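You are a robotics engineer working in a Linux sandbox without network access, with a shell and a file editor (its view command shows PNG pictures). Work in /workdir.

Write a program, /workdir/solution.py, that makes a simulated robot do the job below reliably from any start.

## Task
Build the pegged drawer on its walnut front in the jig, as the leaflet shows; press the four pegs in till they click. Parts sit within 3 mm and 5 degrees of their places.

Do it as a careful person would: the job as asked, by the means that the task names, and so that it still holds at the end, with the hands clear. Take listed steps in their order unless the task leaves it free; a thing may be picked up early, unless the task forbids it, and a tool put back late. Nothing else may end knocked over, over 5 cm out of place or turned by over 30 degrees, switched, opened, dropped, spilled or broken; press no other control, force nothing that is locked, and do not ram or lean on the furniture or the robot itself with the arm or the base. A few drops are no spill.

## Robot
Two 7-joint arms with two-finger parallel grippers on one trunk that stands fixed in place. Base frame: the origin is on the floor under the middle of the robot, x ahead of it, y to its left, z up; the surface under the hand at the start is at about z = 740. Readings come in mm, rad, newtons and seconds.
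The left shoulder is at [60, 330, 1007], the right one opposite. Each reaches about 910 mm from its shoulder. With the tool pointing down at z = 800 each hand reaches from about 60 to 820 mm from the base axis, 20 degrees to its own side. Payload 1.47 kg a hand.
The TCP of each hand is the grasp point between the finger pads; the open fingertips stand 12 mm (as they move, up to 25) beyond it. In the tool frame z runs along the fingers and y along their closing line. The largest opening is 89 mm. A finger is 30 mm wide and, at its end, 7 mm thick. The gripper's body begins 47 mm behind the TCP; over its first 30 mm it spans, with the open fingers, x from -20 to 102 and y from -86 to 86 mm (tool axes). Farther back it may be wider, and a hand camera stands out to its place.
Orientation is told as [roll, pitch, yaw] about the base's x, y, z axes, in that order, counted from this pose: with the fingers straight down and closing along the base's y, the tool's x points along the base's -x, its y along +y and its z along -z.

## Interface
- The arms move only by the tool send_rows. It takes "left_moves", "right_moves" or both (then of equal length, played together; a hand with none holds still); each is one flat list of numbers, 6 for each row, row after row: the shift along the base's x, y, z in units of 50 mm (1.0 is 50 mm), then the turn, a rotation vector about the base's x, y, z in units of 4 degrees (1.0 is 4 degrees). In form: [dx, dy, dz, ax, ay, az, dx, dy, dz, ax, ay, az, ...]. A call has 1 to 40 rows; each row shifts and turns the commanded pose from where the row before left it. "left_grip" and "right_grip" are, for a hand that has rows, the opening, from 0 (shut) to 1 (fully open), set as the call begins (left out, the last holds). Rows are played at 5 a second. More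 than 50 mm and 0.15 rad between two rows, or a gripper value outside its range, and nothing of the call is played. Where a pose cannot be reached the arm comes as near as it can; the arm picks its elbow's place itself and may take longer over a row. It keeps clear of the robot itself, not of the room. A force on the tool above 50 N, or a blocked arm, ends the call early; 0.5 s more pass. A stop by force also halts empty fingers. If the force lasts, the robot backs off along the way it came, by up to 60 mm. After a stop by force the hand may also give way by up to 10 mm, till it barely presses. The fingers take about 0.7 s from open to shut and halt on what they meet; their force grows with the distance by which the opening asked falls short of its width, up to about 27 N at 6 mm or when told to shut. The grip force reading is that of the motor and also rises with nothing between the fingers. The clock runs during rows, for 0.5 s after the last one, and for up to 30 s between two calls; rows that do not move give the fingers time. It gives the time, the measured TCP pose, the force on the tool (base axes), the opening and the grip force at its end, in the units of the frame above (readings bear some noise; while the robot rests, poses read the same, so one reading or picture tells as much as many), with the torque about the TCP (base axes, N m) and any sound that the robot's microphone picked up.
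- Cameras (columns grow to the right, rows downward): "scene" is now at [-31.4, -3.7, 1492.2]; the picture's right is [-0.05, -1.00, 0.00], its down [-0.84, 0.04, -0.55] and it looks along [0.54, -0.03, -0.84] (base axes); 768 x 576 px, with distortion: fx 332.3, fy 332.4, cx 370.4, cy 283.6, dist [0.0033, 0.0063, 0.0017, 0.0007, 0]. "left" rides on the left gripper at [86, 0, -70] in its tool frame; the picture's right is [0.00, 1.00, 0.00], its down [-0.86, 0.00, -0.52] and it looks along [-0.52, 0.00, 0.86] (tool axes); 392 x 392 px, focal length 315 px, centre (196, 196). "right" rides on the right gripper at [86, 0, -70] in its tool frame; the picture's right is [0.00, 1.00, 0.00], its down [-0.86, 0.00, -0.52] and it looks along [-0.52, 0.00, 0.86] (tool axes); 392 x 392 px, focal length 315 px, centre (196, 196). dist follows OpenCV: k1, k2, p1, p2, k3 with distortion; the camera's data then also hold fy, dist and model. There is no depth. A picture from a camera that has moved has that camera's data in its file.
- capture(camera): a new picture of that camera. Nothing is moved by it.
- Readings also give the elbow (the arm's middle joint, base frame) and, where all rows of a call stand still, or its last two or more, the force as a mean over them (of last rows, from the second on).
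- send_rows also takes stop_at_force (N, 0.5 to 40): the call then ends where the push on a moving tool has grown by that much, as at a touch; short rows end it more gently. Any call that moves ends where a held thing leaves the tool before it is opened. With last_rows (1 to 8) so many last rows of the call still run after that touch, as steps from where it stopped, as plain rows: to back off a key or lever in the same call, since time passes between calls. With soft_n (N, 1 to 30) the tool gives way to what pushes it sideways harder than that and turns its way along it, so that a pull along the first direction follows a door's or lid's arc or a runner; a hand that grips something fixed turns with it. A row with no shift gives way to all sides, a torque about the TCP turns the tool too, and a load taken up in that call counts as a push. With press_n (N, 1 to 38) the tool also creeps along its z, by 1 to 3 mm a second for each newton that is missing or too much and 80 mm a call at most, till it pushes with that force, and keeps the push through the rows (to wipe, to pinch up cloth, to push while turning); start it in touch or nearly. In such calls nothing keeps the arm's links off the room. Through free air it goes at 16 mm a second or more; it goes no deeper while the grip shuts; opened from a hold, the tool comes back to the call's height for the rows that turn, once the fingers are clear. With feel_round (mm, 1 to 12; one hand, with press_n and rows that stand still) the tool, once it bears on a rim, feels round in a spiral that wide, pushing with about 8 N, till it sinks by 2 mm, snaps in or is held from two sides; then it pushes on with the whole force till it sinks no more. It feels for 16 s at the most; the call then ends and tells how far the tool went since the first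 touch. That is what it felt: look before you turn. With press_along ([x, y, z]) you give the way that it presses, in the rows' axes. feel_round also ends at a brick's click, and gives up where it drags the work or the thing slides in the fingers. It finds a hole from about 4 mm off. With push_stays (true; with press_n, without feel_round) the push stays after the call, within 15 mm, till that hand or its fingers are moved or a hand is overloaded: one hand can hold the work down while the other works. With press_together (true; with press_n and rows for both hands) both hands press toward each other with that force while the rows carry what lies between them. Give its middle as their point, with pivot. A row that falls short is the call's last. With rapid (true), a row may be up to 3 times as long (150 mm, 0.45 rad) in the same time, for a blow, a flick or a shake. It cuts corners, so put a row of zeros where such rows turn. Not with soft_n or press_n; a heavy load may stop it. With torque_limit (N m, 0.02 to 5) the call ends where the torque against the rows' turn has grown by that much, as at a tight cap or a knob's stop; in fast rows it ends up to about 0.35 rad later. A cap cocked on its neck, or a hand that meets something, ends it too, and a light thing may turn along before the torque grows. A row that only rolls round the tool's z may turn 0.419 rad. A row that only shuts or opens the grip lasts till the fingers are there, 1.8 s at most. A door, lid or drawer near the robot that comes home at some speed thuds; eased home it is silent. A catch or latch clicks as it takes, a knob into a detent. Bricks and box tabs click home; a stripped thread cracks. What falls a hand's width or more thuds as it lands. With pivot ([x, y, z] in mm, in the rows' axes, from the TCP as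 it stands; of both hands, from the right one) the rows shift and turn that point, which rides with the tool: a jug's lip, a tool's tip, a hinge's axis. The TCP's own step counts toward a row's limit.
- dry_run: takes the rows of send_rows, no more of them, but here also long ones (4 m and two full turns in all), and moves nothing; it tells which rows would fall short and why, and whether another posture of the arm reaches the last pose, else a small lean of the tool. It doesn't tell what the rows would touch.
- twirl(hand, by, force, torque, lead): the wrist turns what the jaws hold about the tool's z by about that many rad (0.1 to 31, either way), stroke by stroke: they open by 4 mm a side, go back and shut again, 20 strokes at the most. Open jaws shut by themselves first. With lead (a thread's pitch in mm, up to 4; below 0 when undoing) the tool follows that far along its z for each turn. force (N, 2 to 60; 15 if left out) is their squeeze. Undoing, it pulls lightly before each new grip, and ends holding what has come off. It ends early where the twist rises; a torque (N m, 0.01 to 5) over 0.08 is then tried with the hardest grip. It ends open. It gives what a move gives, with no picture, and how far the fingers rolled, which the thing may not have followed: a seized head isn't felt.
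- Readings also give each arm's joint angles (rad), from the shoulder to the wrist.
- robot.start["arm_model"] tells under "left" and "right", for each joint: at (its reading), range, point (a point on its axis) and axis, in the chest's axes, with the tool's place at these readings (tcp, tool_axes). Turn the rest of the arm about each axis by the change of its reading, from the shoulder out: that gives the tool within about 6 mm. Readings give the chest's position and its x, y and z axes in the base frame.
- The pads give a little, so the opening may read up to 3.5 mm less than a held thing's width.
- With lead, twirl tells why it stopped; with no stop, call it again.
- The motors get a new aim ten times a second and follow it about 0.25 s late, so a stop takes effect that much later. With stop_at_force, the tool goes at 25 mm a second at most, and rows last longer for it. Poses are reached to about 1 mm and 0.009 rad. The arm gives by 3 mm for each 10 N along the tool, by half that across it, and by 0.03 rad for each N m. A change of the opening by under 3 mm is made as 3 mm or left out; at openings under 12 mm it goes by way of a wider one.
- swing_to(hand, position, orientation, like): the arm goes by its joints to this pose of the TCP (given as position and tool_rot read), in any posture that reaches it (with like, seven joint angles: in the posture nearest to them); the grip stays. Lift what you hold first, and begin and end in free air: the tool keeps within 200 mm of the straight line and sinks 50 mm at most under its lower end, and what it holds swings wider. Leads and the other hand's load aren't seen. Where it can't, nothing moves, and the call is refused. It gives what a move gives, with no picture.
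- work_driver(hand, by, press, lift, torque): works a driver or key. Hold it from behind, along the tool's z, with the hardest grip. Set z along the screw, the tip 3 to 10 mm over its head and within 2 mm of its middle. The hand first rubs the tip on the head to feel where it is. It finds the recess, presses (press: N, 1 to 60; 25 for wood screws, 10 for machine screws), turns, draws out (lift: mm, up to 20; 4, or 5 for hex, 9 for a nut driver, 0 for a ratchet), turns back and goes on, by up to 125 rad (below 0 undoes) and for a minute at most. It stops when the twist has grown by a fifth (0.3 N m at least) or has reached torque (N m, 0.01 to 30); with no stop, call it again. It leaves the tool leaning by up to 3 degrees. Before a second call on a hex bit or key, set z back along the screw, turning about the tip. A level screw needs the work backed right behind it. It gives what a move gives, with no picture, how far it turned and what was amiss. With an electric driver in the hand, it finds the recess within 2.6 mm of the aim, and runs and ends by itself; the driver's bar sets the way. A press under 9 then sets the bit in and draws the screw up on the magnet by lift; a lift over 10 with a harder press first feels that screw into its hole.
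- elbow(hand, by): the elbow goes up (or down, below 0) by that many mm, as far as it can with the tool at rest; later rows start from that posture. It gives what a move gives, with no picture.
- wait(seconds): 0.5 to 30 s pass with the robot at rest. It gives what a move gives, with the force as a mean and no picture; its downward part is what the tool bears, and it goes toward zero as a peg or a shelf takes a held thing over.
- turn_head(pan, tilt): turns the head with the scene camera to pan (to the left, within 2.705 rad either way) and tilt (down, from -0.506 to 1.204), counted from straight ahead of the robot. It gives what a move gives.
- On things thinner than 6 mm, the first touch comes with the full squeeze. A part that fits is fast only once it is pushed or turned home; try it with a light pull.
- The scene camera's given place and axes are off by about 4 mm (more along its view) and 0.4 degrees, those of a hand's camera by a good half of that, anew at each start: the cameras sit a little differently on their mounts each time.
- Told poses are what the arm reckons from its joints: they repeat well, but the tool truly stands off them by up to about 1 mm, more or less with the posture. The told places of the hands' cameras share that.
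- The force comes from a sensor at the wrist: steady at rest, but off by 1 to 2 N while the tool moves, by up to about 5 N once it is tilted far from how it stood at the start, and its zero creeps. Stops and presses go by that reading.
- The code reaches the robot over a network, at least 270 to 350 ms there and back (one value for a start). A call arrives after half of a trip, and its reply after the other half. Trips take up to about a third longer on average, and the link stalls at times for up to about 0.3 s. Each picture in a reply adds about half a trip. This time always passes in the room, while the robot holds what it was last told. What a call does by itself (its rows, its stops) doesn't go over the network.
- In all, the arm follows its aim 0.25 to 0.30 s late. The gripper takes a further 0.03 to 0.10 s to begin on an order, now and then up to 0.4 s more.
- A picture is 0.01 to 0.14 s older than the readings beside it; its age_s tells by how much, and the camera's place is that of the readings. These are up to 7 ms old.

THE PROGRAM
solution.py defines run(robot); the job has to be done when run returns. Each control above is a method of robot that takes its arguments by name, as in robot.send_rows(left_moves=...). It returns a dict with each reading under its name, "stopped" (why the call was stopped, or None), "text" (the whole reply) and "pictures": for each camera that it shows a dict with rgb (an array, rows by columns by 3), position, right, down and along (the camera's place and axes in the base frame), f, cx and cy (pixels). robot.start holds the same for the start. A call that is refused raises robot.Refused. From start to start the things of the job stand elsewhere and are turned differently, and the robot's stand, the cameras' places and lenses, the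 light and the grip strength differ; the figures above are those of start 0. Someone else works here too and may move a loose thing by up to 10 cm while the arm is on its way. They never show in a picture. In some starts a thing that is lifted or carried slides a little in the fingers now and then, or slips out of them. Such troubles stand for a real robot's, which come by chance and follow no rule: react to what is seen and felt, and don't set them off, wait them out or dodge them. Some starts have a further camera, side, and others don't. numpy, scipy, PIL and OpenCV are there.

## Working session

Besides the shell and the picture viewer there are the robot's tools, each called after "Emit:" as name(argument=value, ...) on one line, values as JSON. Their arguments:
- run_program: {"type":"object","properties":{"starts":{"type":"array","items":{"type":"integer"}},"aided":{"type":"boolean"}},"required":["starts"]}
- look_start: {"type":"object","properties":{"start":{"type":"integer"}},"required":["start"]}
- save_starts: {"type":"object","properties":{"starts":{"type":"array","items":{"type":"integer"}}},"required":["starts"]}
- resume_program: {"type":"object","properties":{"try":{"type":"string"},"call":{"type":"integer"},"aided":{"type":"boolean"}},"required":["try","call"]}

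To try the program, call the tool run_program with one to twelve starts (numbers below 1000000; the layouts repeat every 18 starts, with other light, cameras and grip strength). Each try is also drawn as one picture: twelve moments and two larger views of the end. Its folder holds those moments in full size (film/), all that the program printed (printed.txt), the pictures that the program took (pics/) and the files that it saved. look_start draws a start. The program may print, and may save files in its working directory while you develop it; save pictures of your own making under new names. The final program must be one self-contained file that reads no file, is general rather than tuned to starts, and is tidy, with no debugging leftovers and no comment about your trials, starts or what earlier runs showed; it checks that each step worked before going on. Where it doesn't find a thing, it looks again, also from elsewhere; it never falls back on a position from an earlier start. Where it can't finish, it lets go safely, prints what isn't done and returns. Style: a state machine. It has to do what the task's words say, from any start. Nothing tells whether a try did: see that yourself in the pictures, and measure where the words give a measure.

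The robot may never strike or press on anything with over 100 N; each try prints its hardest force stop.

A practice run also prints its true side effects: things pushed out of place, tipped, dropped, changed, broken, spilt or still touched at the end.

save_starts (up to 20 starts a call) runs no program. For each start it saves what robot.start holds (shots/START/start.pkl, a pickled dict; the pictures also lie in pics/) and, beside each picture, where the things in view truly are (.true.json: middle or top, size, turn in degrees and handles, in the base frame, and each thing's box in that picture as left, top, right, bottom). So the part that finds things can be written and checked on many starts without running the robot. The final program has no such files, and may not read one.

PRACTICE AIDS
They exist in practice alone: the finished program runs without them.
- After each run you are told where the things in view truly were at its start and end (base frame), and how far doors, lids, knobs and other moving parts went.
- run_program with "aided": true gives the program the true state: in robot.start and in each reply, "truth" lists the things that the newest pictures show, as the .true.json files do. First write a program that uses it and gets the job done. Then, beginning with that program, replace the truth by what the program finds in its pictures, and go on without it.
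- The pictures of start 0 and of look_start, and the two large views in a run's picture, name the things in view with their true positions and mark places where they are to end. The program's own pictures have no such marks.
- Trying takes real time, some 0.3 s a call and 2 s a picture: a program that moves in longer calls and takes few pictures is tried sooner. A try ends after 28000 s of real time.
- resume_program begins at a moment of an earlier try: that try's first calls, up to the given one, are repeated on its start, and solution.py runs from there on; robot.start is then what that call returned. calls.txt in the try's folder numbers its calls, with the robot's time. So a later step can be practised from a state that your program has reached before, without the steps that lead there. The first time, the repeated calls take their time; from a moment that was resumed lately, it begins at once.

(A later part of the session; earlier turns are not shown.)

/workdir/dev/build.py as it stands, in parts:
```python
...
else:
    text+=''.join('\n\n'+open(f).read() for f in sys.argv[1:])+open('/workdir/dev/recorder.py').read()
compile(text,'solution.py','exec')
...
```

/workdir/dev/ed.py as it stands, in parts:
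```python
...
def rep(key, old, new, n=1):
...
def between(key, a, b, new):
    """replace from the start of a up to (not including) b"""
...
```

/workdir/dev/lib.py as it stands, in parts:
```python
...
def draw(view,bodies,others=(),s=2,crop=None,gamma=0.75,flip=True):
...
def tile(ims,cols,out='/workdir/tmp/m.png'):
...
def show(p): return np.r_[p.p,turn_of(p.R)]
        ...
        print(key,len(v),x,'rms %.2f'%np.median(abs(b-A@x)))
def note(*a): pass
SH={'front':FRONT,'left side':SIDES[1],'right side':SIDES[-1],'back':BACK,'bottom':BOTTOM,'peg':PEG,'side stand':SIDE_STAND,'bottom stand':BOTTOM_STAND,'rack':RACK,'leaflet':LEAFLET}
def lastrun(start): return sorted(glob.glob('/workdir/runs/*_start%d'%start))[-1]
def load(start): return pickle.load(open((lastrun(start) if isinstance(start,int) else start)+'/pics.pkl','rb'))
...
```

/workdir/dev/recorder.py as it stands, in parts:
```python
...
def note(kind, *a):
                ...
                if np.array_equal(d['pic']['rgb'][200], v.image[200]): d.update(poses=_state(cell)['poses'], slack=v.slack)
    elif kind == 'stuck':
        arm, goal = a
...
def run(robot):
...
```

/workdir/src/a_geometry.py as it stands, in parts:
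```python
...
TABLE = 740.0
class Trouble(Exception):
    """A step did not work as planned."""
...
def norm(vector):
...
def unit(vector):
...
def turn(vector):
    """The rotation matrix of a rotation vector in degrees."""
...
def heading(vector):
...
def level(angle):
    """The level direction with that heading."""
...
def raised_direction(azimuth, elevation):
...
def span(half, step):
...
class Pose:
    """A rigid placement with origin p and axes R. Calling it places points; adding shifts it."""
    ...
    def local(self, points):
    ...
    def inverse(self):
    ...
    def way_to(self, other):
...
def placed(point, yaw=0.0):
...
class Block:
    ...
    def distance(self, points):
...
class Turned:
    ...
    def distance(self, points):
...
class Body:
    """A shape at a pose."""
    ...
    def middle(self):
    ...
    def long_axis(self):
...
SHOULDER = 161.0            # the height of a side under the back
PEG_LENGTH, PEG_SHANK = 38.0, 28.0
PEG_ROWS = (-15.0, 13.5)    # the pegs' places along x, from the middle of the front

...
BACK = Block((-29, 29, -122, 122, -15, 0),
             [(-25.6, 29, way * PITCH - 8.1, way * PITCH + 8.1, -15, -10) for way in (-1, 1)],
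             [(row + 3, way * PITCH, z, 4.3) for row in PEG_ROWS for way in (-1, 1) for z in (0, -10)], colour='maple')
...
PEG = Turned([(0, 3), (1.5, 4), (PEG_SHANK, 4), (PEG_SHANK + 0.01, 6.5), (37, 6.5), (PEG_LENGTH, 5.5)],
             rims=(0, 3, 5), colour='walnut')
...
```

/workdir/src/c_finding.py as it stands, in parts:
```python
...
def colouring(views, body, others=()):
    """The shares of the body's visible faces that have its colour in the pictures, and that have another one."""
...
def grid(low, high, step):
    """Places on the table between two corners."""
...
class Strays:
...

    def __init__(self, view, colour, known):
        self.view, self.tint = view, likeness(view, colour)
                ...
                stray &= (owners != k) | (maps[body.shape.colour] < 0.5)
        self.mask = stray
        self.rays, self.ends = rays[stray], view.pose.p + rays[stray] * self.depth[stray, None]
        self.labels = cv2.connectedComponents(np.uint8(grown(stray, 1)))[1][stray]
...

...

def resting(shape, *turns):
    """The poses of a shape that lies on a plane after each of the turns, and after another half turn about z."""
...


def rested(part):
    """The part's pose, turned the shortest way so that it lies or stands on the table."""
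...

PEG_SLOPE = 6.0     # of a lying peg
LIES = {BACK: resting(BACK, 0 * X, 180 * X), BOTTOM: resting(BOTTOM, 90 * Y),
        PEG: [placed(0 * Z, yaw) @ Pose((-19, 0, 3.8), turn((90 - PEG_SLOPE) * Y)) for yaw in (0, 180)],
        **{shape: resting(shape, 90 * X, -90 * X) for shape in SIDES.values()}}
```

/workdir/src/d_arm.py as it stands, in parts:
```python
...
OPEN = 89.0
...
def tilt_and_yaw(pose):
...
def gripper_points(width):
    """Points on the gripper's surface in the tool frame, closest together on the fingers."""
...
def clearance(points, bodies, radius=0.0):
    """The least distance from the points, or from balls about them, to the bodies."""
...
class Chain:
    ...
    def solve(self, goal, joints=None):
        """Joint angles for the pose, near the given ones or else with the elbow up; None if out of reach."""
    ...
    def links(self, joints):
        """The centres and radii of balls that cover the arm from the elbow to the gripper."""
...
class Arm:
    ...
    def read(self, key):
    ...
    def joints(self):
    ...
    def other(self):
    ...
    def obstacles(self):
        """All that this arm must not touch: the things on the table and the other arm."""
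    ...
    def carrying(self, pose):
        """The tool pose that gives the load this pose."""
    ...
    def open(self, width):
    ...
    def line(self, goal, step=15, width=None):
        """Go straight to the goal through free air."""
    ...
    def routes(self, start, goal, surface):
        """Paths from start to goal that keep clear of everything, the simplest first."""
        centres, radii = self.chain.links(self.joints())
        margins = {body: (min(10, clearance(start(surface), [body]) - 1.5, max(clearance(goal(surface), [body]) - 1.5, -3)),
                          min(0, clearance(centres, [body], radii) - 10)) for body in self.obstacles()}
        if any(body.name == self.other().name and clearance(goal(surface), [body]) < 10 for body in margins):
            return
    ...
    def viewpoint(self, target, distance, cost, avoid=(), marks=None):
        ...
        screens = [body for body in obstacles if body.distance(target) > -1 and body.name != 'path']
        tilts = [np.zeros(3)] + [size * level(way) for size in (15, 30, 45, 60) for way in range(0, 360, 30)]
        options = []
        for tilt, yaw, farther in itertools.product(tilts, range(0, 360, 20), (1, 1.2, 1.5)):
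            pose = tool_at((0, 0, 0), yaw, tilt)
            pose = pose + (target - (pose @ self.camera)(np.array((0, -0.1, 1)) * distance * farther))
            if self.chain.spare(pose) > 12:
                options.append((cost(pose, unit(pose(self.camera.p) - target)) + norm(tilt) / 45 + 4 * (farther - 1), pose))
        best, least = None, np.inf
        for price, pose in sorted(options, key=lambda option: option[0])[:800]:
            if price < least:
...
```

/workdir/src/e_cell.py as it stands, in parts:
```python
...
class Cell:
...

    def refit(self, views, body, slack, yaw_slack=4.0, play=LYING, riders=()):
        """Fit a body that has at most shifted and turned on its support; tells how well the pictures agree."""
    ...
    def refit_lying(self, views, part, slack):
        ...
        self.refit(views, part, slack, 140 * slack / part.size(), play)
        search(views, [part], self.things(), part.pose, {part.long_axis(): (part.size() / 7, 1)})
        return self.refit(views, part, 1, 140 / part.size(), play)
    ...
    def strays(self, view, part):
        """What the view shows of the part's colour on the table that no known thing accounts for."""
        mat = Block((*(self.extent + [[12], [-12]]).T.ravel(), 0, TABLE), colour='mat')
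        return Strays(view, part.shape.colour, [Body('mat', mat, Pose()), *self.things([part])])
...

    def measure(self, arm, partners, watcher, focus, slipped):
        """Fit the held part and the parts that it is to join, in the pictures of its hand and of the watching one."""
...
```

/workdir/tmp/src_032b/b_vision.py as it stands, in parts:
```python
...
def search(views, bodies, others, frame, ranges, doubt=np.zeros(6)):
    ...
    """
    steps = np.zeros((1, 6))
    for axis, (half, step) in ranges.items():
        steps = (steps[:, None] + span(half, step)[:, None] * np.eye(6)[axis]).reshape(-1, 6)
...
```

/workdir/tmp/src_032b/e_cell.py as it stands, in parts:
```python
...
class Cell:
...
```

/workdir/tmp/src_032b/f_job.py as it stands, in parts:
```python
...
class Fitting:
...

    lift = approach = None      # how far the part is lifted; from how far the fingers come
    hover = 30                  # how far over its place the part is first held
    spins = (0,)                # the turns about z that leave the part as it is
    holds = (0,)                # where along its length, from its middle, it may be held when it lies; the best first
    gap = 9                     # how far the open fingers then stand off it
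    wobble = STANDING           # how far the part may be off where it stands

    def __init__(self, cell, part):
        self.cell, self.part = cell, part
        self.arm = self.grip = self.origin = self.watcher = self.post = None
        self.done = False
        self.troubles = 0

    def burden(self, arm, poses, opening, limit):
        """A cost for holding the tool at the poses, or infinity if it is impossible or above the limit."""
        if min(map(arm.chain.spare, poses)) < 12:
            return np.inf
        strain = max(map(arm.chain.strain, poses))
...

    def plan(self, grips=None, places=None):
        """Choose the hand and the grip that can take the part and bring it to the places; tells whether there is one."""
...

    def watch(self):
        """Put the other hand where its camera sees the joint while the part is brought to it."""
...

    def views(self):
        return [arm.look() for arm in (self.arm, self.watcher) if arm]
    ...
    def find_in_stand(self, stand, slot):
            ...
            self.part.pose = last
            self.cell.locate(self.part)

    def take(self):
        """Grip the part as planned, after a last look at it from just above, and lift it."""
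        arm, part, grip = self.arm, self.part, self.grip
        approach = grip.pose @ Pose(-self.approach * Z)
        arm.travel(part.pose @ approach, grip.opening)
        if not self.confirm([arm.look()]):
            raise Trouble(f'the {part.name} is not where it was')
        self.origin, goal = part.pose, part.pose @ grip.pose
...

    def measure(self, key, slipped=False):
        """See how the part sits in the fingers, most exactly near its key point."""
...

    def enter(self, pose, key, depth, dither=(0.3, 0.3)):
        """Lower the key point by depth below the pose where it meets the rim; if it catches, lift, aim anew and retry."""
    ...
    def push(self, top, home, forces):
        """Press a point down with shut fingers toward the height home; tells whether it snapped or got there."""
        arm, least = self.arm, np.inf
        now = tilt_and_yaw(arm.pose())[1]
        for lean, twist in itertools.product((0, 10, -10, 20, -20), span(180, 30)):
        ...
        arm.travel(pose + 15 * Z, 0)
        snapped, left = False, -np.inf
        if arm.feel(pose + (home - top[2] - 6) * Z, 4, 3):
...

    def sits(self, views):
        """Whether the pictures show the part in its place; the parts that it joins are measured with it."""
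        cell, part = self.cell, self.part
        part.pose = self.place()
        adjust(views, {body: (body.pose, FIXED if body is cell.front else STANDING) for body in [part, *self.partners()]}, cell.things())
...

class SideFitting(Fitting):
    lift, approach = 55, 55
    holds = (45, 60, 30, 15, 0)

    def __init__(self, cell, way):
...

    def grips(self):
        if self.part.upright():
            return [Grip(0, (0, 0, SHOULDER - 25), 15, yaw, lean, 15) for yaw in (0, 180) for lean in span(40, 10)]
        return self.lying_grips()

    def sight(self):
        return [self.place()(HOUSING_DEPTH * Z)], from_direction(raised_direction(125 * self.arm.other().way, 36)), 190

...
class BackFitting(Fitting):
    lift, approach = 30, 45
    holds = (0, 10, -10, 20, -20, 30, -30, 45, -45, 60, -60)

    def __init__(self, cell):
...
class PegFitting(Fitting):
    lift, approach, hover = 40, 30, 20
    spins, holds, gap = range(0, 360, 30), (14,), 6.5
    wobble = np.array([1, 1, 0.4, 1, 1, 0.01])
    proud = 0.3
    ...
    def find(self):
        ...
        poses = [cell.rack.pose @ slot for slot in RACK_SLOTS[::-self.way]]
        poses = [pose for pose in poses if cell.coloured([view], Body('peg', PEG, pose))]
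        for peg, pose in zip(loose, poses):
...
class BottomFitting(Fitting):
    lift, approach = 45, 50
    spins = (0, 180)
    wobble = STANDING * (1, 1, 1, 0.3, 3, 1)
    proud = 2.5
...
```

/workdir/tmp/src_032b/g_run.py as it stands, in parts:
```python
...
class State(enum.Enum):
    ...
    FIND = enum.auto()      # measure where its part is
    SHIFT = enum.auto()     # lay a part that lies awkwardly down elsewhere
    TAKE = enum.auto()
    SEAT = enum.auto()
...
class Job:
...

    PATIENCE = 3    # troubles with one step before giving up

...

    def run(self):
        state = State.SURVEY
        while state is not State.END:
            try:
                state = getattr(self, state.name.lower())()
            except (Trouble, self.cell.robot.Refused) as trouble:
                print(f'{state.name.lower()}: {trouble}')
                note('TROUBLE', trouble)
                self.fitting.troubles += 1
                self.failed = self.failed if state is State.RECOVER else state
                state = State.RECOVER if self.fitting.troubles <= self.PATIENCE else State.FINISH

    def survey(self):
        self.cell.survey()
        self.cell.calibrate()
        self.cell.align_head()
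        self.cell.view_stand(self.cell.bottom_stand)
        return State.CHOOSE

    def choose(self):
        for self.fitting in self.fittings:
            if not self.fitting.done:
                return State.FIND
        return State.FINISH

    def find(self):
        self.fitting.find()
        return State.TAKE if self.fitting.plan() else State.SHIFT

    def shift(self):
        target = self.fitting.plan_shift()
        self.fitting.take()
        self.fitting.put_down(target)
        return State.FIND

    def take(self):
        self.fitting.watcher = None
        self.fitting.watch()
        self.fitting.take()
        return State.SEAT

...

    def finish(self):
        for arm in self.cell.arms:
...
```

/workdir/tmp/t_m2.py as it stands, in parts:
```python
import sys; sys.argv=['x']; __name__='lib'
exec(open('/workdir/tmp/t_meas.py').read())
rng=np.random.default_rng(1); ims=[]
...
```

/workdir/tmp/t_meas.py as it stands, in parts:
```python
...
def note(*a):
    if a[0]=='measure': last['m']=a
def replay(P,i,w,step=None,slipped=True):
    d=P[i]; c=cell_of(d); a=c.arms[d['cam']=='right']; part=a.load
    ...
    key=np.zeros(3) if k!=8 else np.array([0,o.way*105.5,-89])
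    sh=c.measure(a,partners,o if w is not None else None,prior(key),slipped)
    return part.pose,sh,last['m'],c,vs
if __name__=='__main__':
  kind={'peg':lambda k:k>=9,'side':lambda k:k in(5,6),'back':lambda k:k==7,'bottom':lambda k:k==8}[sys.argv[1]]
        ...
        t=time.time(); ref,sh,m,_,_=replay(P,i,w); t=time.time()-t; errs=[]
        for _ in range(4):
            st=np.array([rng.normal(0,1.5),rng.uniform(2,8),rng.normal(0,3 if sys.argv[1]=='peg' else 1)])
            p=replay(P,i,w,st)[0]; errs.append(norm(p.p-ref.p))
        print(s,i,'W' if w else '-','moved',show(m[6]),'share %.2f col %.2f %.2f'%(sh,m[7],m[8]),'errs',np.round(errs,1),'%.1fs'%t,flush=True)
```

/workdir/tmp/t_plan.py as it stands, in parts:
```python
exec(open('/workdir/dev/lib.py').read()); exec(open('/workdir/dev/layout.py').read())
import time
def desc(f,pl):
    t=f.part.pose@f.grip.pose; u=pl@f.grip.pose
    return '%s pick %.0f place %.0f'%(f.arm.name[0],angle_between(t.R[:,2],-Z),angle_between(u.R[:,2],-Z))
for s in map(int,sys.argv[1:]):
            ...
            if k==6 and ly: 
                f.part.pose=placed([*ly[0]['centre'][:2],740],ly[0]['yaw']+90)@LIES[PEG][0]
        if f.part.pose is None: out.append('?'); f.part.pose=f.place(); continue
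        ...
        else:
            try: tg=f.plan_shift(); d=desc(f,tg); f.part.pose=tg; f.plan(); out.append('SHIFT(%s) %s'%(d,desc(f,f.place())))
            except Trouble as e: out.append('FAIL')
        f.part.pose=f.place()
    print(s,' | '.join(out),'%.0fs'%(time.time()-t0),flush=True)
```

View /workdir/tmp/m.png

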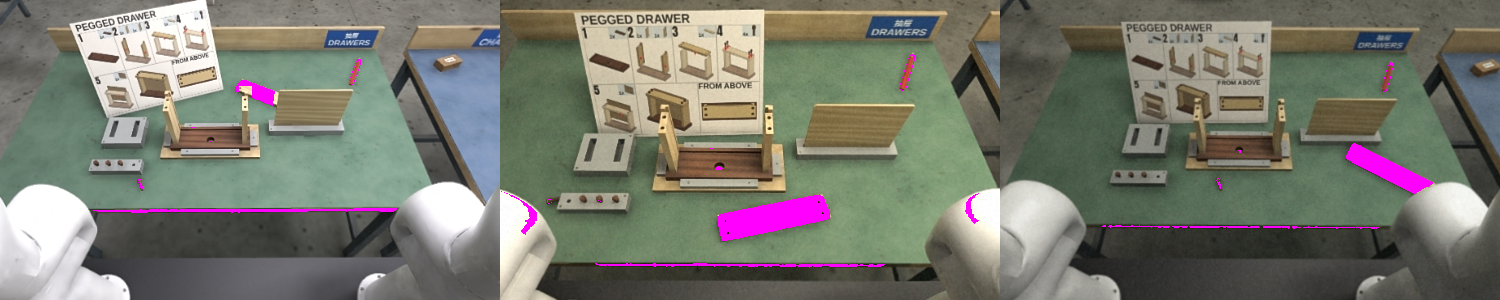

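```bash
cd /workdir; cat > tmp/e3.py <<'E'
import sys; sys.path.insert(0,'/workdir/dev')
from ed import *
rep('e',"ravel(), 0, TABLE), colour='mat')","ravel(), TABLE - 1, TABLE), colour='mat')")
rep('c',"        self.mask = stray\n","        note('mask', self, stray)\n")
between('c',"def resting(shape, *turns):","def rested(",'')
between('c',"\n\nPEG_SLOPE = 6.0",None,'')
rep('a',"PEG_ROWS = (","PEG_SLOPE = 6.0             # of a peg that lies on the table\nPEG_ROWS = (")
rep('e',"{part.long_axis(): (part.size() / 7, 1)})","{part.long_axis(): (part.size() / 7, 1)}, np.full(6, 0.0005))")
# routes
between('d',"        centres, radii = self.chain.links(self.joints())\n        margins","        if any(body.name == self.other().name",'''        posture, wanted = self.chain.solve(goal), 10 if self.load is None else 18
        (here, radii), (there, _) = map(self.chain.links, (self.joints(), self.joints() if posture is None else posture))
        margins = {body: (min(wanted, clearance(start(surface), [body]) - 1.5, max(clearance(goal(surface), [body]) - 1.5, -3)),
                          min(0, clearance(here, [body], radii) - 10, max(clearance(there, [body], radii) - 10, -20)))
                   for body in self.obstacles()}
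''')
rep('d',"for size in (15, 30, 45, 60) for way","for size in (15, 30, 45, 60, 72) for way")
rep('d',"range(0, 360, 20), (1, 1.2, 1.5))","range(0, 360, 20), (1, 1.2, 1.5, 1.9))")
rep('d',"[:800]:","[:1500]:")
# cell
rep('e','''    def refit(self, views''','''    def look_round(self, target, distance):
        """Pictures of the target by both hands, each from its own side."""
        views = []
        for arm in self.arms:
            try:
                arm.travel(arm.viewpoint(target, distance, from_direction(raised_direction(130 * arm.way, 45))), OPEN)
                views.append(arm.look())
            except Trouble:
                arm.park()
        return views

    def on_table(self, points, margin=0):
        return ((points[:, :2] > self.extent[0] + margin) & (points[:, :2] < self.extent[1] - margin)).all()

    def refit(self, views''')
between('e',"    def measure(self, arm",None,'''    def measure(self, arm, partners, watcher, focus, slid):
        """Fit the held part and the parts that it is to join, in the pictures of its hand and of the watching one.

        Where the part may have slid in the fingers, or is not seen where it was, it is searched for first.
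        """
        part, tool, others, size = arm.load, arm.pose(), self.things(), arm.load.size()
        views = [arm.look()] + ([watcher.look()] if watcher else [])
        for body in partners:
            body.pose = body.rest or body.pose
        freedom = {body: (body.pose, FIXED if body is self.front else STANDING * 0.6) for body in partners}
        grip, sideways = tool @ Pose(15 * Z), unit(np.cross(tool.R[:, 1], Z))
        upright = Pose(grip.p, np.array([sideways, tool.R[:, 1], np.cross(sideways, tool.R[:, 1])]).T)
        near = {0: (max(5, size / 16), 1), 2: (min(24, size / 4), 1), 4: (600 / size + 3, 90 / size)}
        far = {0: (size / 2.5, 2), 2: (size / 4, 2), 4: (1200 / size + 9, 180 / size)}
        fine = {0: (2, 0.5), 2: (4, 0.5)}
        for searches in ([], [near, fine], [far, near, fine])[slid:]:
            part.pose = tool @ arm.grasp
            if searches:
                adjust(views, freedom, others, (4, 3, 2))
            for ranges in searches or [{}]:
                if ranges:
                    doubt = np.array([0.006, 0, 0.002, 0, 0.003, 0]) * (ranges is near)
                    search(views, [part], others, upright, ranges, doubt)
                adjust(views, {part: (grip, HELD), **freedom}, others, (3, 2, 1.5, 1.5), focus=focus)
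            note('fitted', self, views)
            note('measure', part.name, part.pose, len(searches), 'in hand moved', (tool @ arm.grasp).inverse() @ part.pose)
            if self.credible(views, part):
                return arm.hold(part)
        part.pose = tool @ arm.grasp
        raise Trouble(f'cannot see how the {part.name} sits in the fingers')
''')
# fittings
between('f',"    lift = approach = None","    def burden(",'''    lift = approach = None      # how far the part is lifted; from how far the fingers come
    hover = 30                  # how far over its place the part is first held
    spins = (0 * Z,)            # the turns that leave the part as it is
    lies = ()                   # the turns after which it can rest on the table
    holds = (0,)                # where along its length, from its middle, it may be held when it lies; the best first
    gap = 9                     # how far the open fingers then stand off it
    wobble = STANDING           # how far the part may be off where it stands
    heights = (0,)              # about how far over its place it may stick, and still be pressed home

    def __init__(self, cell, part):
        self.cell, self.part = cell, part
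        self.arm = self.grip = self.origin = self.watcher = self.post = None
        self.done = False
        self.setbacks = 0
        self.spoilt = []        # tool poses, relative to the part, that have failed

''')
between('f',"    def plan(self","    def watch(self):",'''    def plan(self, places=None):
        """Choose the hand and the grip that can take the part and bring it to the places; tells whether there is one."""
        part, screens = self.part, self.cell.things([self.part])
        spins, places = [Pose(R=turn(spin)) for spin in self.spins], places or self.places()
        best, least, skin = None, np.inf, part.skin()
        options = [(grip.cost + slant(part.pose @ grip.pose) + min(slant(places[0] @ spin @ grip.pose) for spin in spins), grip)
                   for grip in self.grips()]
        options = [(cost + norm(part.pose.p - arm.chain.shoulder) / 150, arm, grip) for cost, grip in options for arm in self.cell.arms]
        for cost, arm, grip in sorted(options, key=lambda option: option[0]):
            if cost >= least:
                break
            tool = part.pose @ grip.pose
            cost += 4 * sum(other is arm and tool.near(pose, 25, 35) for other, pose in self.spoilt)
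            cost += self.burden(arm, [tool, tool @ Pose(-25 * Z), tool + self.lift * Z], grip.opening, least - cost)
            if cost < least:
                cost += 5 * max(0, 0.5 - arm.sight(tool @ Pose(-self.approach * Z), skin[norm(skin - tool.p) < 70], screens))
            for spin in spins if cost < least else ():
                tools = [place @ spin @ grip.pose for place in places]
                total = cost + norm(tool.way_to(tools[0])[1]) / 360
                total += self.burden(arm, tools, grip.opening, least - total) if slant(tools[0]) < np.inf else np.inf
                if total < least:
                    best, least = (arm, grip, spin), total
        if best:
            self.arm, self.grip, spin = best
            part.pose, self.grip.pose = part.pose @ spin.inverse(), spin @ self.grip.pose
            note('plan', part.name, self.arm.name, least, self.grip.pose)
        return bool(best)

    def grips(self):
        """Grips across the part, from any face that is not turned down."""
        shape, pose, grips = self.part.shape, self.part.pose, []
        for along, up, way in itertools.product(range(3), range(3), (1, -1)):
            axes = np.eye(3)[along], np.cross(way * np.eye(3)[up], np.eye(3)[along]), way * np.eye(3)[up]
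            length, width, height = abs(np.array(axes)) @ (shape.high - shape.low)
            if along != up and width < 75 and way * pose.R[2, up] > -0.3:
                frame, reach = Pose((shape.low + shape.high) / 2, np.array(axes).T), min(height / 2, 15)
                holds = self.holds if length > 100 else (0,)
                grips += [Grip(abs(hold - holds[0]) / 15 + 1 - way * pose.R[2, up], (hold, 0, height / 2 - reach), reach - 1.2,
                               yaw, lean, width, self.gap, frame)
                          for hold in holds for yaw in (0, 180) for lean in span(60, 7.5)]
        return [grip for grip in grips if slant(pose @ grip.pose) < np.inf
                and shape.distance(grip.pose(gripper_points(grip.opening))).min() > 4]

    def plan_shift(self):
        """Plan to lay the part down where it can be taken for fitting; returns that pose, or None."""
        cell, part = self.cell, self.part
        others, spots = cell.things([part]), grid(cell.extent[0] + 40, cell.extent[1] - 40, 25)
        free = np.min([body.distance(spots + 5 * Z) for body in others], axis=0)
        costs = norm(spots - part.pose.p) / 200 + norm(spots - cell.front.pose.p) / 200 + 8 * np.exp(-free / (30 + part.size() / 2))
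        for _ in range(5 if self.plan([part.pose]) else 0):
            spot = spots[costs.argmin()]
            costs[norm(spots - spot) < 80] = np.inf
            for lie, yaw in itertools.product(self.lies, (0, 90, -90, 180, 45, -45, 135, -135)):
                laid = Body(part.name, part.shape, placed(spot, yaw) @ Pose(R=turn(lie)))
                target = laid.pose = rested(laid) + (spot - laid.middle()) * (1, 1, 0)
                if cell.on_table(laid.skin()) and clearance(laid.skin(), others) > 15:
                    now, part.pose = part.pose, target
                    handy, part.pose = self.plan(), now
                    if handy and self.plan([target, target + self.lift * Z]):
                        return target
        return None

    def nudge(self):
        """Push the part along the table with shut fingers, away from what keeps them from gripping it."""
        cell, part, options = self.cell, self.part, []
        others, skin, length = cell.things([part]), part.pose(part.shape.skin(4)), 35 + part.size() / 6
        for way in range(0, 360, 15):
            gaps = [clearance(skin + share * length * level(way), others) for share in np.linspace(0, 1, 9)]
            if min(gaps) > min(gaps[0], 3) - 1.5 and cell.on_table(skin + length * level(way), 25):
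                frame = placed(np.append(part.middle()[:2], skin[:, 2].min() + 2), way)
                ahead, across, _ = frame.local(skin).T
                for twist, aside, lean in itertools.product((90, -90, 0, 180), (0, 0.6, -0.6), (0, 20, -20)):
                    half_width, half_depth = (FINGER / 2, 7) if twist % 180 else (7, FINGER / 2)
                    rear = ahead[abs(across - aside * half_width) < half_width].min() - half_depth - 4 - abs(lean) / 4
                    tool = Grip(0, frame((rear, aside * half_width, 0)), 0, way + twist, lean, 0).pose
                    options += [(60 / (gaps[-1] + 5) + abs(aside) + half_depth / 8 + abs(lean) / 20 + norm(tool.p - arm.chain.shoulder) / 150,
                                 arm, [tool + 30 * Z, tool, tool + (length + 4) * level(way)]) for arm in cell.arms]
        self.arm, (above, start, end) = self.easiest(options, f'neither hand can get at the {part.name} as it lies')
        self.arm.travel(above, 0)
        if not self.arm.feel(start, 4, 4) or self.arm.pose().near(start, 2.5, 2):
            self.arm.feel(end, 8, 4)
        self.arm.line(self.arm.aim + 30 * Z + 3 * unit(start.p - end.p), 8)

    def easiest(self, options, excuse):
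        """Of options (cost, arm, poses) for shut fingers, the arm and the poses of the best that is possible."""
        best, least = None, np.inf
        for cost, arm, poses in sorted(options, key=lambda option: option[0]):
            if cost < least:
                cost += self.burden(arm, poses, 0, least - cost)
            if cost < least:
                best, least = (arm, poses), cost
        if best is None:
            raise Trouble(excuse)
        return best

''')
between('f',"    def views(self):","    def take(self):",'''    def confirm(self, view):
        """Fit the part again where it waits to be taken; tells whether it is there, as far as the view can show that."""
        cell, part, before = self.cell, self.part, self.part.pose
        if len(outline(view, part, cell.things())[0]) < 25:
            return True
        if part.upright() and part.shape is not BACK:
            cell.refit([view], part, 3, 1, self.wobble)
        else:
            cell.refit_lying([view], part, 4)
        return part.pose.near(before, 8, 12) and cell.credible([view], part, 0.45 if part.shape is PEG else 0.62)

    def find_in_stand(self, stand, slot):
        """Look for the part in its stand, and else all over the table."""
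        last, self.part.pose = self.part.pose, stand.pose @ slot
        if not (last and last.near(self.part.pose, 90, 180) and self.confirm(self.cell.view_stand(stand))):
            self.part.pose = last
            self.cell.locate(self.part)

    def found_in_place(self):
        """Look whether a part that has left the fingers near its place has gone in there."""
        cell, part, last, place = self.cell, self.part, self.part.pose, self.place()
        if not (self.origin and last and norm((last.p - place.p)[:2]) < 40):
            return False
        part.pose, fits = place + max(self.heights) * Z, []
        views = cell.look_round(place(part.shape.high * Z), 150 + 0.6 * part.size())
        for height in self.heights if views else ():
            part.pose = place + height * Z
            search(views, [part], cell.things(), part.pose, {2: (2 + np.ptp(self.heights) / len(self.heights) / 1.5, 0.7)})
            adjust(views, {part: (part.pose, STANDING)}, cell.things())
            above = np.clip(part.pose.p[2] - place.p[2], 0, 1.15 * max(self.heights))
            if part.pose.near(place + above * Z, 2.5, 3) and cell.credible(views, part, 0.55):
                fits.append((support(views, part, cell.things()), part.pose))
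        part.pose = max(fits, key=lambda fit: fit[0])[1] if fits else last
        note('in place', part.name, [round(fit[0]) for fit in fits], place.inverse() @ part.pose)
        return bool(fits)

''')
rep('f',"""        arm.travel(part.pose @ approach, grip.opening)
        if not self.confirm([arm.look()]):
""","""        self.spoilt.append((arm, part.pose @ grip.pose))
        arm.travel(part.pose @ approach, grip.opening)
        if not self.confirm(arm.look()):
""")
rep('f',"        self.spoilt = []        # tool poses, relative to the part, that have failed","        self.spoilt = []        # the arms and tool poses with which the part has been tried")
between('f',"    def measure(self, key","    def enter(",'''    def measure(self, key, slid=False):
        """See how the part sits in the fingers, most exactly near its key point."""
        self.cell.measure(self.arm, self.partners(), self.watcher, self.part.pose(key), slid)

    def bring(self, pose, key):
        """Carry the part over the pose given by the function, see how it hangs, and come down to just above."""
        arm = self.arm
        arm.travel(arm.carrying(pose() + self.hover * Z))
        self.watch()
        self.measure(key, slid=True)
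        if norm((self.part.pose(key) - pose()(key))[:2]) > 4:
            arm.line(arm.carrying(pose() + 0.6 * self.hover * Z), 8)
        arm.settle(arm.carrying(pose() + 4 * Z))
        self.measure(key)

''')
between('f',"        arm, least = self.arm, np.inf\n        now","        snapped, left = False",'''        options = []
        for arm, lean, twist in itertools.product(self.cell.arms, (0, 10, -10, 20, -20), span(180, 30)):
            tool = Grip(0, top, 0, tilt_and_yaw(arm.pose())[1] + twist, lean, 0).pose
            options.append((abs(lean) / 5 + abs(twist) / 90 + 5 * (arm is not self.arm), arm, [tool + 15 * Z, tool + (home - top[2]) * Z]))
        arm, (above, _) = self.easiest(options, f'neither hand can get at the {self.part.name} to press it')
        pose = above - 15 * Z
        arm.travel(above, 0)
''')
between('f',"    def sits(self, views):","class SideFitting",'''    def sits(self):
        """Whether the hands' cameras show the part in its place; the parts that it joins are measured with it."""
        cell, part, last = self.cell, self.part, self.part.pose
        views = [arm.look() for arm in cell.arms if not arm.pose().near(arm.home, 5, 5)]
        part.pose = self.place()
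        adjust(views, {body: (body.pose, FIXED if body is cell.front else STANDING) for body in [part, *self.partners()]}, cell.things())
        note('fitted', cell, views)
        note('sits', part.name, self.place().inverse() @ part.pose)
        return part.pose.near(self.place(), 2.5, 3) and cell.credible(views, part, 0.5)


''')
rep('f',"cell, part, last = self.cell, self.part, self.part.pose\n        views = [arm","cell, part = self.cell, self.part\n        views = [arm")
rep('f',"    holds = (45, 60, 30, 15, 0)\n","    lies, holds = (90 * X, -90 * X), (45, 60, 30, 15, 0)\n")
rep('f',"""        if self.part.upright():
            return [Grip(0, (0, 0, SHOULDER - 25), 15, yaw, lean, 15) for yaw in (0, 180) for lean in span(40, 10)]
        return self.lying_grips()
""","""        deep = [Grip(-2, (0, 0, SHOULDER - 25), 15, yaw, lean, 15) for yaw in (0, 180) for lean in span(40, 10)]
        return deep + super().grips()
""")
rep('f',"    holds = (0, 10, -10, 20, -20, 30, -30, 45, -45, 60, -60)\n","    lies, holds = (0 * X, 90 * X, -90 * X), (0, 10, -10, 20, -20, 30, -30, 45, -45, 60, -60)\n")
rep('f',"""        self.cell.locate(self.part)

    def grips(self):
        return self.lying_grips()
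""","""        if self.setbacks or not self.part.pose:
            self.cell.locate(self.part)
""")
rep('f',"    spins, holds, gap = range(0, 360, 30), (14,), 6.5\n","    spins = [spin * Z for spin in range(0, 360, 30)]\n    lies, heights, gap = (90 * Y,), (0, 7, 14, 21), 6.5\n")
rep('f',"if cell.coloured([view], Body('peg', PEG, pose))]","if colouring([view], Body('peg', PEG, pose), cell.things())[0] > 0.4]")
between('f',"        if self.part.upright():\n            return [Grip(0, (0, 0, 33)","    def sight(self):\n        closing",'''        pose, head = self.part.pose, np.array([0, 0, 33])
        if self.part.upright():
            return [Grip(0, head, 6.7, yaw, lean, 13, self.gap) for yaw in range(0, 360, 30) for lean in span(30, 15)]
        frame, reach = pose.inverse() @ placed(pose(head), heading(pose.R[:, 2])), min(5.8, pose(head)[2] - TABLE - 1.3)
        return [Grip(0, 0 * Z, reach, yaw, lean, 13, self.gap, frame) for yaw in (0, 180) for lean in span(60, 10)]

''')
rep('f',"    spins = (0, 180)\n","    spins = (0 * Z, 180 * Z, 180 * X, 180 * Y)\n    holds, gap, heights = (0, 20, -20, 40, -40, 60, -60, 75, -75), 10, range(0, 161, 32)\n")
between('f',"    def grips(self):\n        return [Grip(abs(along) / 20","    def sight(self):\n        way",'')
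# state machine
between('g',"    SHIFT = enum","    TAKE = enum",'''    SHIFT = enum.auto()     # lay a part that lies awkwardly down elsewhere, or push it there
''')
between('g',"    PATIENCE = 3","    def __init__",'''    PATIENCE = 7    # setbacks with one part before giving up

''')
between('g',"    def run(self):","    def finish(self):",'''    def run(self):
        state = State.SURVEY
        while state is not State.END:
            try:
                state = getattr(self, state.name.lower())()
            except (Trouble, self.cell.robot.Refused) as trouble:
                print(f'{state.name.lower()}: {trouble}')
                note('TROUBLE', trouble)
                self.fitting.setbacks += 1
                self.failed = self.failed if state is State.RECOVER else state
                state = State.RECOVER
            if state in (State.RECOVER, State.SHIFT) and self.fitting.setbacks > self.PATIENCE:
                state = State.FINISH

    def survey(self):
        cell = self.cell
        cell.survey()
        cell.calibrate()
        cell.align_head()
        cell.view_stand(cell.bottom_stand)
        cell.locate(cell.back)
        return State.CHOOSE

    def choose(self):
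        for self.fitting in self.fittings:
            if not self.fitting.done:
                return State.FIND
        return State.FINISH

    def find(self):
        if self.fitting.found_in_place():
            return State.PRESS
        self.fitting.find()
        return State.TAKE if self.fitting.plan() else State.SHIFT

    def shift(self):
        fitting = self.fitting
        target = fitting.plan_shift()
        if target:
            fitting.take()
            fitting.put_down(target)
        else:
            fitting.nudge()
        fitting.setbacks += 1
        return State.FIND

    def take(self):
        self.fitting.watcher = None
        self.fitting.watch()
        self.fitting.take()
        return State.SEAT

    def seat(self):
        self.fitting.seat()
        return State.PRESS

    def press(self):
        self.fitting.press()
        return State.CHECK

    def check(self):
        fitting = self.fitting
        if not fitting.sits():
            raise Trouble(f'the {fitting.part.name} does not sit right')
        fitting.done, fitting.part.rest = True, fitting.part.pose
        return State.CHOOSE

    def recover(self):
        """Lift the hand clear. A held part is tried again, or now and then put back to be gripped anew."""
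        fitting, arm = self.fitting, self.fitting.arm
        if self.failed is State.SURVEY:
            return State.SURVEY
        if arm and arm.pose().p[2] < 1000:
            arm.feel(arm.aim + 20 * Z, 10, 4)
        if arm and arm.load:
            if self.failed is not State.SHIFT and fitting.setbacks % 3:
                return State.SEAT
            fitting.put_down(fitting.origin)
        return State.FIND

''')
E
python3 tmp/e3.py
python3 - <<'E'
s=open('/workdir/dev/recorder.py').read()
s=s.replace("    elif kind == 'stuck':","    elif kind == 'mask': pass\n    elif kind == 'stuck':")
open('/workdir/dev/recorder.py','w').write(s)
s=open('/workdir/dev/lib.py').read()
s=s.replace("def note(*a): pass","def note(*a):\n    if a[0]=='mask': a[1].mask=a[2]")
open('/workdir/dev/lib.py','w').write(s)
s=open('/workdir/tmp/t_plan.py').read()
s=s.replace("@LIES[PEG][0]","@Pose((-19,0,3.8),turn(84*Y))").replace("""try: tg=f.plan_shift(); d=desc(f,tg); f.part.pose=tg; f.plan(); out.append('SHIFT(%s) %s'%(d,desc(f,f.place())))
            except Trouble as e: out.append('FAIL')""","""tg=f.plan_shift()
            if tg: d=desc(f,tg); f.part.pose=tg; f.plan(); out.append('SHIFT(%s) %s'%(d,desc(f,f.place())))
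            else: out.append('NUDGE')""").replace("'%s pick %.0f place %.0f'","'%s %.0f/%.0f'")
open('/workdir/tmp/t_plan.py','w').write(s)
E
python3 tmp/t_plan.py 0 1 2 3 4 5 6 7 8 > tmp/o2.txt & python3 tmp/t_plan.py 9 10 11 12 13 14 15 16 17; wait; cat tmp/o2.txt
```

```text
9 l 0/0 | l 0/0 | r 7/7 | l 0/0 | l 0/0 | l 0/0 | l 40/44 | r 0/0 5s
10 l 0/0 | l 0/0 | r 7/7 | l 0/0 | l 0/0 | l 0/0 | l 0/0 | r 0/0 5s
11 l 0/0 | l 0/0 | r 7/7 | l 0/0 | l 0/0 | l 0/0 | NUDGE | r 0/0 5s
12 l 0/0 | l 0/0 | r 0/0 | l 0/0 | l 0/0 | l 15/15 | l 0/0 | r 0/0 5s
13 l 0/0 | l 0/0 | l 0/0 | l 0/0 | l 0/0 | l 0/0 | NUDGE | r 0/0 5s
14 r 10/10 | l 10/10 | r 0/0 | r 0/0 | r 0/0 | r 0/0 | NUDGE | r 0/0 6s
15 l 20/20 | l 0/0 | r 0/0 | l 15/15 | l 0/0 | l 15/15 | l 30/54 | r 22/22 5s
16 l 0/0 | l 0/0 | r 0/0 | l 0/0 | l 0/0 | l 15/15 | l 0/0 | r 0/0 5s
17 l 0/0 | l 0/0 | r 7/7 | l 0/0 | l 0/0 | l 0/0 | l 30/54 | r 0/0 5s
0 l 0/0 | l 0/0 | r 0/0 | l 0/0 | l 0/0 | l 15/15 | l 40/44 | r 0/0 5s
1 r 20/20 | l 0/0 | r 0/0 | r 0/0 | l 0/0 | r 0/0 | l 0/0 | r 15/15 7s
2 l 20/20 | l 0/0 | r 0/0 | l 15/15 | l 0/0 | l 15/15 | l 20/64 | r 22/22 5s
3 l 0/0 | l 0/0 | r 7/7 | l 0/0 | l 0/0 | l 0/0 | l 0/0 | r 0/0 5s
4 l 0/0 | l 0/0 | r 7/7 | l 0/0 | l 0/0 | l 0/0 | l 30/54 | r 22/22 5s
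5 l 10/10 | l 0/0 | r 0/0 | r 0/0 | l 0/0 | l 15/15 | l 0/0 | r 0/0 6s
6 l 0/0 | l 0/0 | l 0/0 | l 0/0 | l 0/0 | l 0/0 | NUDGE | r 0/0 4s
7 l 0/0 | l 0/0 | r 0/0 | l 0/0 | l 0/0 | l 0/0 | l 40/44 | r 0/0 5s
8 l 0/0 | l 0/0 | r 8/7 | l 0/0 | l 0/0 | l 0/0 | r 50/34 | r 0/0 4s
```

```bash
cd /workdir; python3 - <<'E'
s=open('/workdir/tmp/t_meas.py').read()
s=s.replace("    if a[0]=='measure': last['m']=a","    if a[0]=='measure': last['m']=a\n    if a[0]=='credible': last['c']=a")
s=s.replace("    sh=c.measure(a,partners,o if w is not None else None,prior(key),slipped)\n    return part.pose,sh,last['m'],c,vs",
"    try: c.measure(a,partners,o if w is not None else None,prior(key),slipped)\n    except Trouble: print('TROUBLE')\n    return part.pose,last['c'],last['m'],c,vs")
s=s.replace("show(m[6]),'share %.2f col %.2f %.2f'%(sh,m[7],m[8])","show(m[5]),m[3],'share %.2f col %.2f %.2f'%(sh[2],sh[4],sh[5])").replace("range(4)","range(3)")
s=s.replace("rng.normal(0,1.5),","rng.normal(0,1.5)+(_==2)*(sys.argv[1]=='back')*40,")
open('/workdir/tmp/t_meas.py','w').write(s)
E
(python3 tmp/t_meas.py side 0 1 7; python3 tmp/t_meas.py bottom 0 1 2) > tmp/o2.txt & python3 tmp/t_meas.py back 0 1 2 4 7; python3 tmp/t_meas.py peg 1 6 ; wait; cat tmp/o2.txt
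```

```text
0 34 W moved [ 0.01 -2.26  0.1  -0.17 -0.13 -0.02] 2 share 0.82 col 0.99 0.01 errs [ 0.   0.  34.6] 8.6s
1 34 W moved [ 0.49 -0.46  0.39 -0.21 -0.22 -0.13] 2 share 0.88 col 0.99 0.01 errs [ 0.   0.  41.1] 7.4s
2 34 W moved [ 0.45  2.3   1.17 -0.03 -0.35  0.06] 2 share 0.91 col 0.99 0.01 errs [ 0.   0.  41.5] 6.5s
4 34 W moved [ 0.3  -2.95 -6.93  0.49  0.26  0.12] 2 share 0.83 col 0.97 0.01 errs [ 0.   0.  45.7] 6.7s
7 34 W moved [ 0.43 -1.82  0.72  0.08 -0.17 -0.08] 2 share 0.84 col 0.99 0.01 errs [ 0.   0.  44.9] 8.1s
1 48 W moved [-0.45  0.39  1.13  0.    1.87 -0.01] 2 share 0.84 col 0.60 0.11 errs [0. 0. 0.] 4.0s
1 58 W moved [ 1.17  0.15  0.72 -0.07  0.03  0.  ] 2 share 0.70 col 0.76 0.09 errs [0.  0.3 0. ] 1.4s
1 68 W moved [ 0.84  0.21  0.77 -0.26  0.67 -0.  ] 2 share 0.66 col 0.69 0.08 errs [0.1 0.  0.3] 2.6s
1 78 W moved [ 1.26  0.76  1.17  0.02  0.71 -0.  ] 2 share 0.68 col 0.83 0.06 errs [0. 0. 0.] 1.6s
6 48 W moved [ 0.04  0.27  1.13  0.16 -0.34  0.  ] 2 share 0.83 col 0.91 0.07 errs [0.1 0.1 0.1] 2.3s
6 58 W moved [-0.95 -0.1   0.96 -0.06  0.53  0.01] 2 share 0.80 col 0.84 0.03 errs [0. 0. 0.] 1.5s
6 68 W moved [-0.16  0.13 -0.07 -0.49 -0.2  -0.01] 2 share 0.70 col 0.72 0.15 errs [6.9 0.  0. ] 2.9s
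0 13 W moved [-0.09  0.8   0.13  0.11  0.11  0.23] 2 share 0.86 col 0.97 0.02 errs [0. 0. 0.] 3.5s
0 23 W moved [-1.33  0.92  0.91 -0.05  0.41  0.35] 2 share 0.90 col 0.99 0.01 errs [0.3 2.9 0.3] 3.9s
1 13 W moved [-1.04  0.16  1.1  -0.38  0.17 -0.34] 2 share 0.75 col 0.99 0.01 errs [0.1 0.  0. ] 4.4s
1 23 W moved [ 0.93 -0.1   1.05 -0.29  0.41  0.09] 2 share 0.92 col 0.99 0.01 errs [0.1 0.1 0.1] 3.5s
7 13 W moved [-0.28  0.72  1.07  0.19  0.28 -0.05] 2 share 0.88 col 0.97 0.03 errs [0.1 0.1 0. ] 3.0s
7 23 W moved [-0.25  1.46  0.87  0.1   0.7   0.06] 2 share 0.89 col 0.99 0.01 errs [0. 0. 0.] 3.3s
0 90 W moved [ 0.28  0.02  1.76 -0.51  0.17 -0.29] 2 share 0.76 col 0.91 0.08 errs [0.1 0.  0.1] 9.0s
1 88 W moved [ 0.43 -1.94  0.82 -0.29 -0.15 -0.05] 2 share 0.86 col 0.92 0.06 errs [0.  0.  0.1] 8.3s
2 90 W moved [ 0.34 -2.84  0.89  0.04  0.11  0.16] 2 share 0.93 col 1.00 0.00 errs [0.1 0.1 0.1] 8.4s
```

```bash
cd /workdir; cat > tmp/t_m2.py <<'E'
exec(open('/workdir/tmp/t_meas.py').read().split("if __name__")[0])
P=load('/workdir/runs/032_start6'); rng=np.random.default_rng(1); ims=[]
ref,sh,m,c,vs=replay(P,68,69); print(sh[2:],support(vs,c.arms[0].load,c.things()))
ims+=[draw(v,[c.arms[0].load],c.things(),4,(ref((0,0,15)),130)) for v in vs]
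for _ in range(14):
    st=np.array([rng.normal(0,1.5),rng.uniform(2,8),rng.normal(0,3)])
    p,sh,m,c,vs=replay(P,68,69,st)
    if norm(p.p-ref.p)>1:
        print(st,show(ref.inverse()@p),np.round(sh[2:],2),support(vs,c.arms[0].load,c.things()))
        if len(ims)<4: ims+=[draw(v,[c.arms[0].load],c.things(),4,(ref((0,0,15)),130)) for v in vs]
tile(ims,4)
E
python3 tmp/t_m2.py
```

```text
(np.float64(0.7016129032258065), 124, np.float64(0.7176470588235294), np.float64(0.15294117647058825)) 22.97281503209468
[-4.07  6.35 -0.52] [-2.81  0.09 -5.84  0.57 10.19  0.04] [  0.6  115.     0.73   0.2 ] 14.357476402500195
```

View /workdir/tmp/m.png

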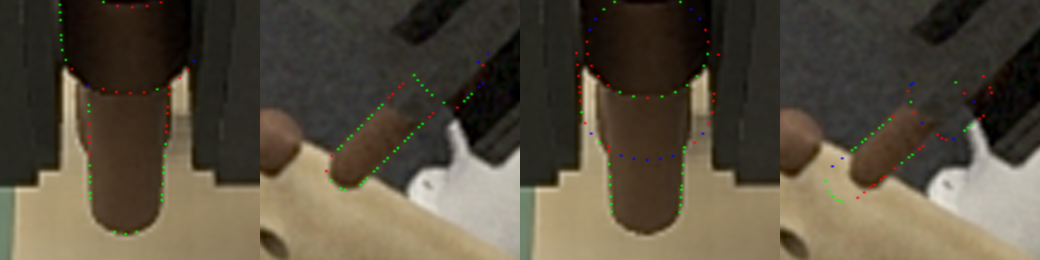

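```bash
cd /workdir; python3 - <<'E'
import sys; sys.path.insert(0,'/workdir/dev')
from ed import *
between('e',"        near = {0: (max(5","            note('fitted', self, views)\n            note('measure'",'''        far = {0: (size / 2.5, 2), 2: (size / 4, 2), 4: (1200 / size + 9, 180 / size)}, 0
        near = {0: (max(5, size / 20), 1), 2: (min(24, size / 4), 1), 4: (600 / size + 3, 120 / size)}, 1
        sideways = {0: (size / 4, 0.7)}, 0.1
        fine = {0: (4, 0.7), 2: (7, 0.7), 4: (480 / size, 60 / size)}, 0.3
        for searches in ([], [near, sideways, fine], [far, near, fine])[slid:]:
            part.pose = tool @ arm.grasp
            if searches:
                adjust(views, freedom, others, (4, 3, 2))
            for ranges, doubt in searches:
                search(views, [part], others, upright, ranges, doubt * np.array([0.006, 0, 0.002, 0, 0.003, 0]))
                adjust(views, {part: (grip, HELD)}, others, (3, 1.5))
            adjust(views, {part: (grip, HELD), **freedom}, others, (3, 2, 1.5, 1.5), focus=focus)
''')
rep('e',"""        grip, sideways = tool @ Pose(15 * Z), unit(np.cross(tool.R[:, 1], Z))
        upright = Pose(grip.p, np.array([sideways, tool.R[:, 1], np.cross(sideways, tool.R[:, 1])]).T)
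""","""        grip, closing = tool @ Pose(15 * Z), tool.R[:, 1]
        upright = Pose(grip.p, np.array([unit(np.cross(closing, Z)), closing, unit(Z - closing[2] * closing)]).T)
""")
E
(python3 tmp/t_meas.py side 0 1 7; python3 tmp/t_meas.py bottom 0 1 2) > tmp/o2.txt & python3 tmp/t_meas.py back 0 1 2 4 7 | cut -d']' -f2- ; python3 tmp/t_m2.py; python3 tmp/t_meas.py peg 1 6 8 14| cut -d']' -f2- ; wait; cut -d']' -f2- tmp/o2.txt
```

```text
 3 share 0.81 col 0.99 0.01 errs [ 0.   0.  36.5] 5.5s
 3 share 0.87 col 0.99 0.01 errs [0.1 0.  0.1] 4.8s
 3 share 0.91 col 0.99 0.01 errs [ 0.   0.  38.8] 4.4s
 3 share 0.83 col 0.97 0.01 errs [ 0.   0.  44.7] 4.8s
 3 share 0.85 col 0.99 0.01 errs [ 0.   0.  44.5] 6.3s
(np.float64(0.5648854961832062), 131, np.float64(0.6994219653179191), np.float64(0.15028901734104047)) 14.008208660640333
[-1.1   6.73 -1.45] [-2.82  0.01 -6.04  0.04  9.84 -0.04] [  0.59 115.     0.72   0.2 ] 14.00897045367537
[-4.07  6.35 -0.52] [-2.39  0.02 -0.03 -0.08 15.44 -0.06] [  0.52 107.     0.75   0.15] 5.904643787972613
[-0.63  2.96  0.65] [-2.91 -0.03 -6.13 -0.25  9.88 -0.02] [  0.6  110.     0.73   0.2 ] 13.785581573196747
[ 0.16  7.12 -2.05] [-2.84  0.01 -6.04 -0.    9.92 -0.04] [  0.57 115.     0.72   0.21] 11.558231390511711
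 3 share 0.84 col 0.60 0.11 errs [0. 0. 0.] 2.0s
 3 share 0.68 col 0.76 0.08 errs [0.1 0.  0.1] 1.2s
 3 share 0.72 col 0.69 0.08 errs [0. 0. 0.] 2.1s
 3 share 0.68 col 0.83 0.06 errs [0.3 0.  0. ] 1.4s
 3 share 0.82 col 0.91 0.08 errs [0.9 0.9 0.2] 1.8s
 3 share 0.79 col 0.84 0.03 errs [0. 0. 0.] 1.3s
 3 share 0.56 col 0.70 0.15 errs [0.1 0.  0.1] 2.1s
 3 share 0.67 col 0.79 0.09 errs [0.1 0.2 0.1] 1.6s
 3 share 0.74 col 0.81 0.08 errs [0.3 3.4 0.1] 1.4s
 3 share 0.48 col 0.75 0.15 errs [0.1 0.6 0.9] 2.2s
 3 share 0.75 col 0.85 0.09 errs [0.1 0.1 0.1] 1.5s
 3 share 0.75 col 0.73 0.02 errs [0.1 0.  0.1] 1.1s
 3 share 0.71 col 0.78 0.07 errs [0.2 0.  0.2] 1.4s
 3 share 0.64 col 0.80 0.00 errs [0.7 0.1 0. ] 0.7s
 3 share 0.86 col 0.97 0.02 errs [0.  0.1 0. ] 2.7s
 3 share 0.93 col 0.99 0.01 errs [0.  0.1 0. ] 3.2s
 3 share 0.75 col 0.99 0.01 errs [0. 0. 0.] 3.5s
 3 share 0.92 col 0.98 0.02 errs [0. 0. 0.] 2.9s
 3 share 0.88 col 0.97 0.03 errs [0. 0. 0.] 2.5s
 3 share 0.89 col 0.99 0.01 errs [0. 0. 0.] 3.0s
 3 share 0.76 col 0.91 0.08 errs [0. 0. 0.] 5.9s
 3 share 0.85 col 0.91 0.06 errs [0. 0. 0.] 6.8s
 3 share 0.92 col 1.00 0.00 errs [0. 0. 0.] 6.7s
```

```bash
cd /workdir; python3 - <<'E'
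import sys; sys.path.insert(0,'/workdir/dev')
from ed import *
between('e',"        far = {0: (size / 2.5","            note('fitted', self, views)\n            note('measure'",'''        far = {0: (size / 2.5, 2), 2: (size / 4, 2), 4: (1200 / size + 9, 180 / size)}
        near = {0: (max(5, size / 20), 1), 2: (size / 11, 1), 4: (600 / size + 3, 100 / size)}
        fine = {0: (2, 0.5), 2: (4, 0.5)}

        def fit(drop, searches):
            part.pose = tool @ arm.grasp - drop * Z
            for ranges in searches:
                search(views, [part], others, upright, ranges, np.array([0.006, 0, 0.002, 0, 0.003, 0]) * (ranges is near))
                adjust(views, {part: (grip, HELD), **freedom}, others, (3, 2, 1.5, 1.5), focus=focus)
            return support(views, part, others) - abs(drop) / 8, part.pose

        for searches in ([{}], [near, fine], [far, near, fine])[slid:]:
            if near in searches:
                adjust(views, freedom, others, (4, 3, 2))
            drops = (0, 4, 8, 12, -4) if part.shape is PEG and near in searches else (0,)
            _, part.pose = max((fit(drop, searches) for drop in drops), key=lambda result: result[0])
            if len(drops) > 1:
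                adjust(views, {part: (grip, HELD), **freedom}, others, (1.5, 1.5), focus=focus)
''')
rep('e',"{part.long_axis(): (part.size() / 7, 1)}","{part.long_axis(): (part.size() / 3.5, 1)}")
rep('b',"    steps = np.zeros((1, 6))\n","    if not ranges:\n        return\n    steps = np.zeros((1, 6))\n")
E
python3 tmp/t_meas.py peg 0 2 4 7 | cut -d']' -f2- > tmp/o2.txt & python3 tmp/t_m2.py; python3 tmp/t_meas.py peg 1 6 8 14| cut -d']' -f2- ; wait; cat tmp/o2.txt
```

```text
(np.float64(0.7016129032258065), 124, np.float64(0.7176470588235294), np.float64(0.15294117647058825)) 22.72518292886599
Still running in the background as job /tmp/bash_jobs.1000/eee5a51d2834 (pid 7065).
```

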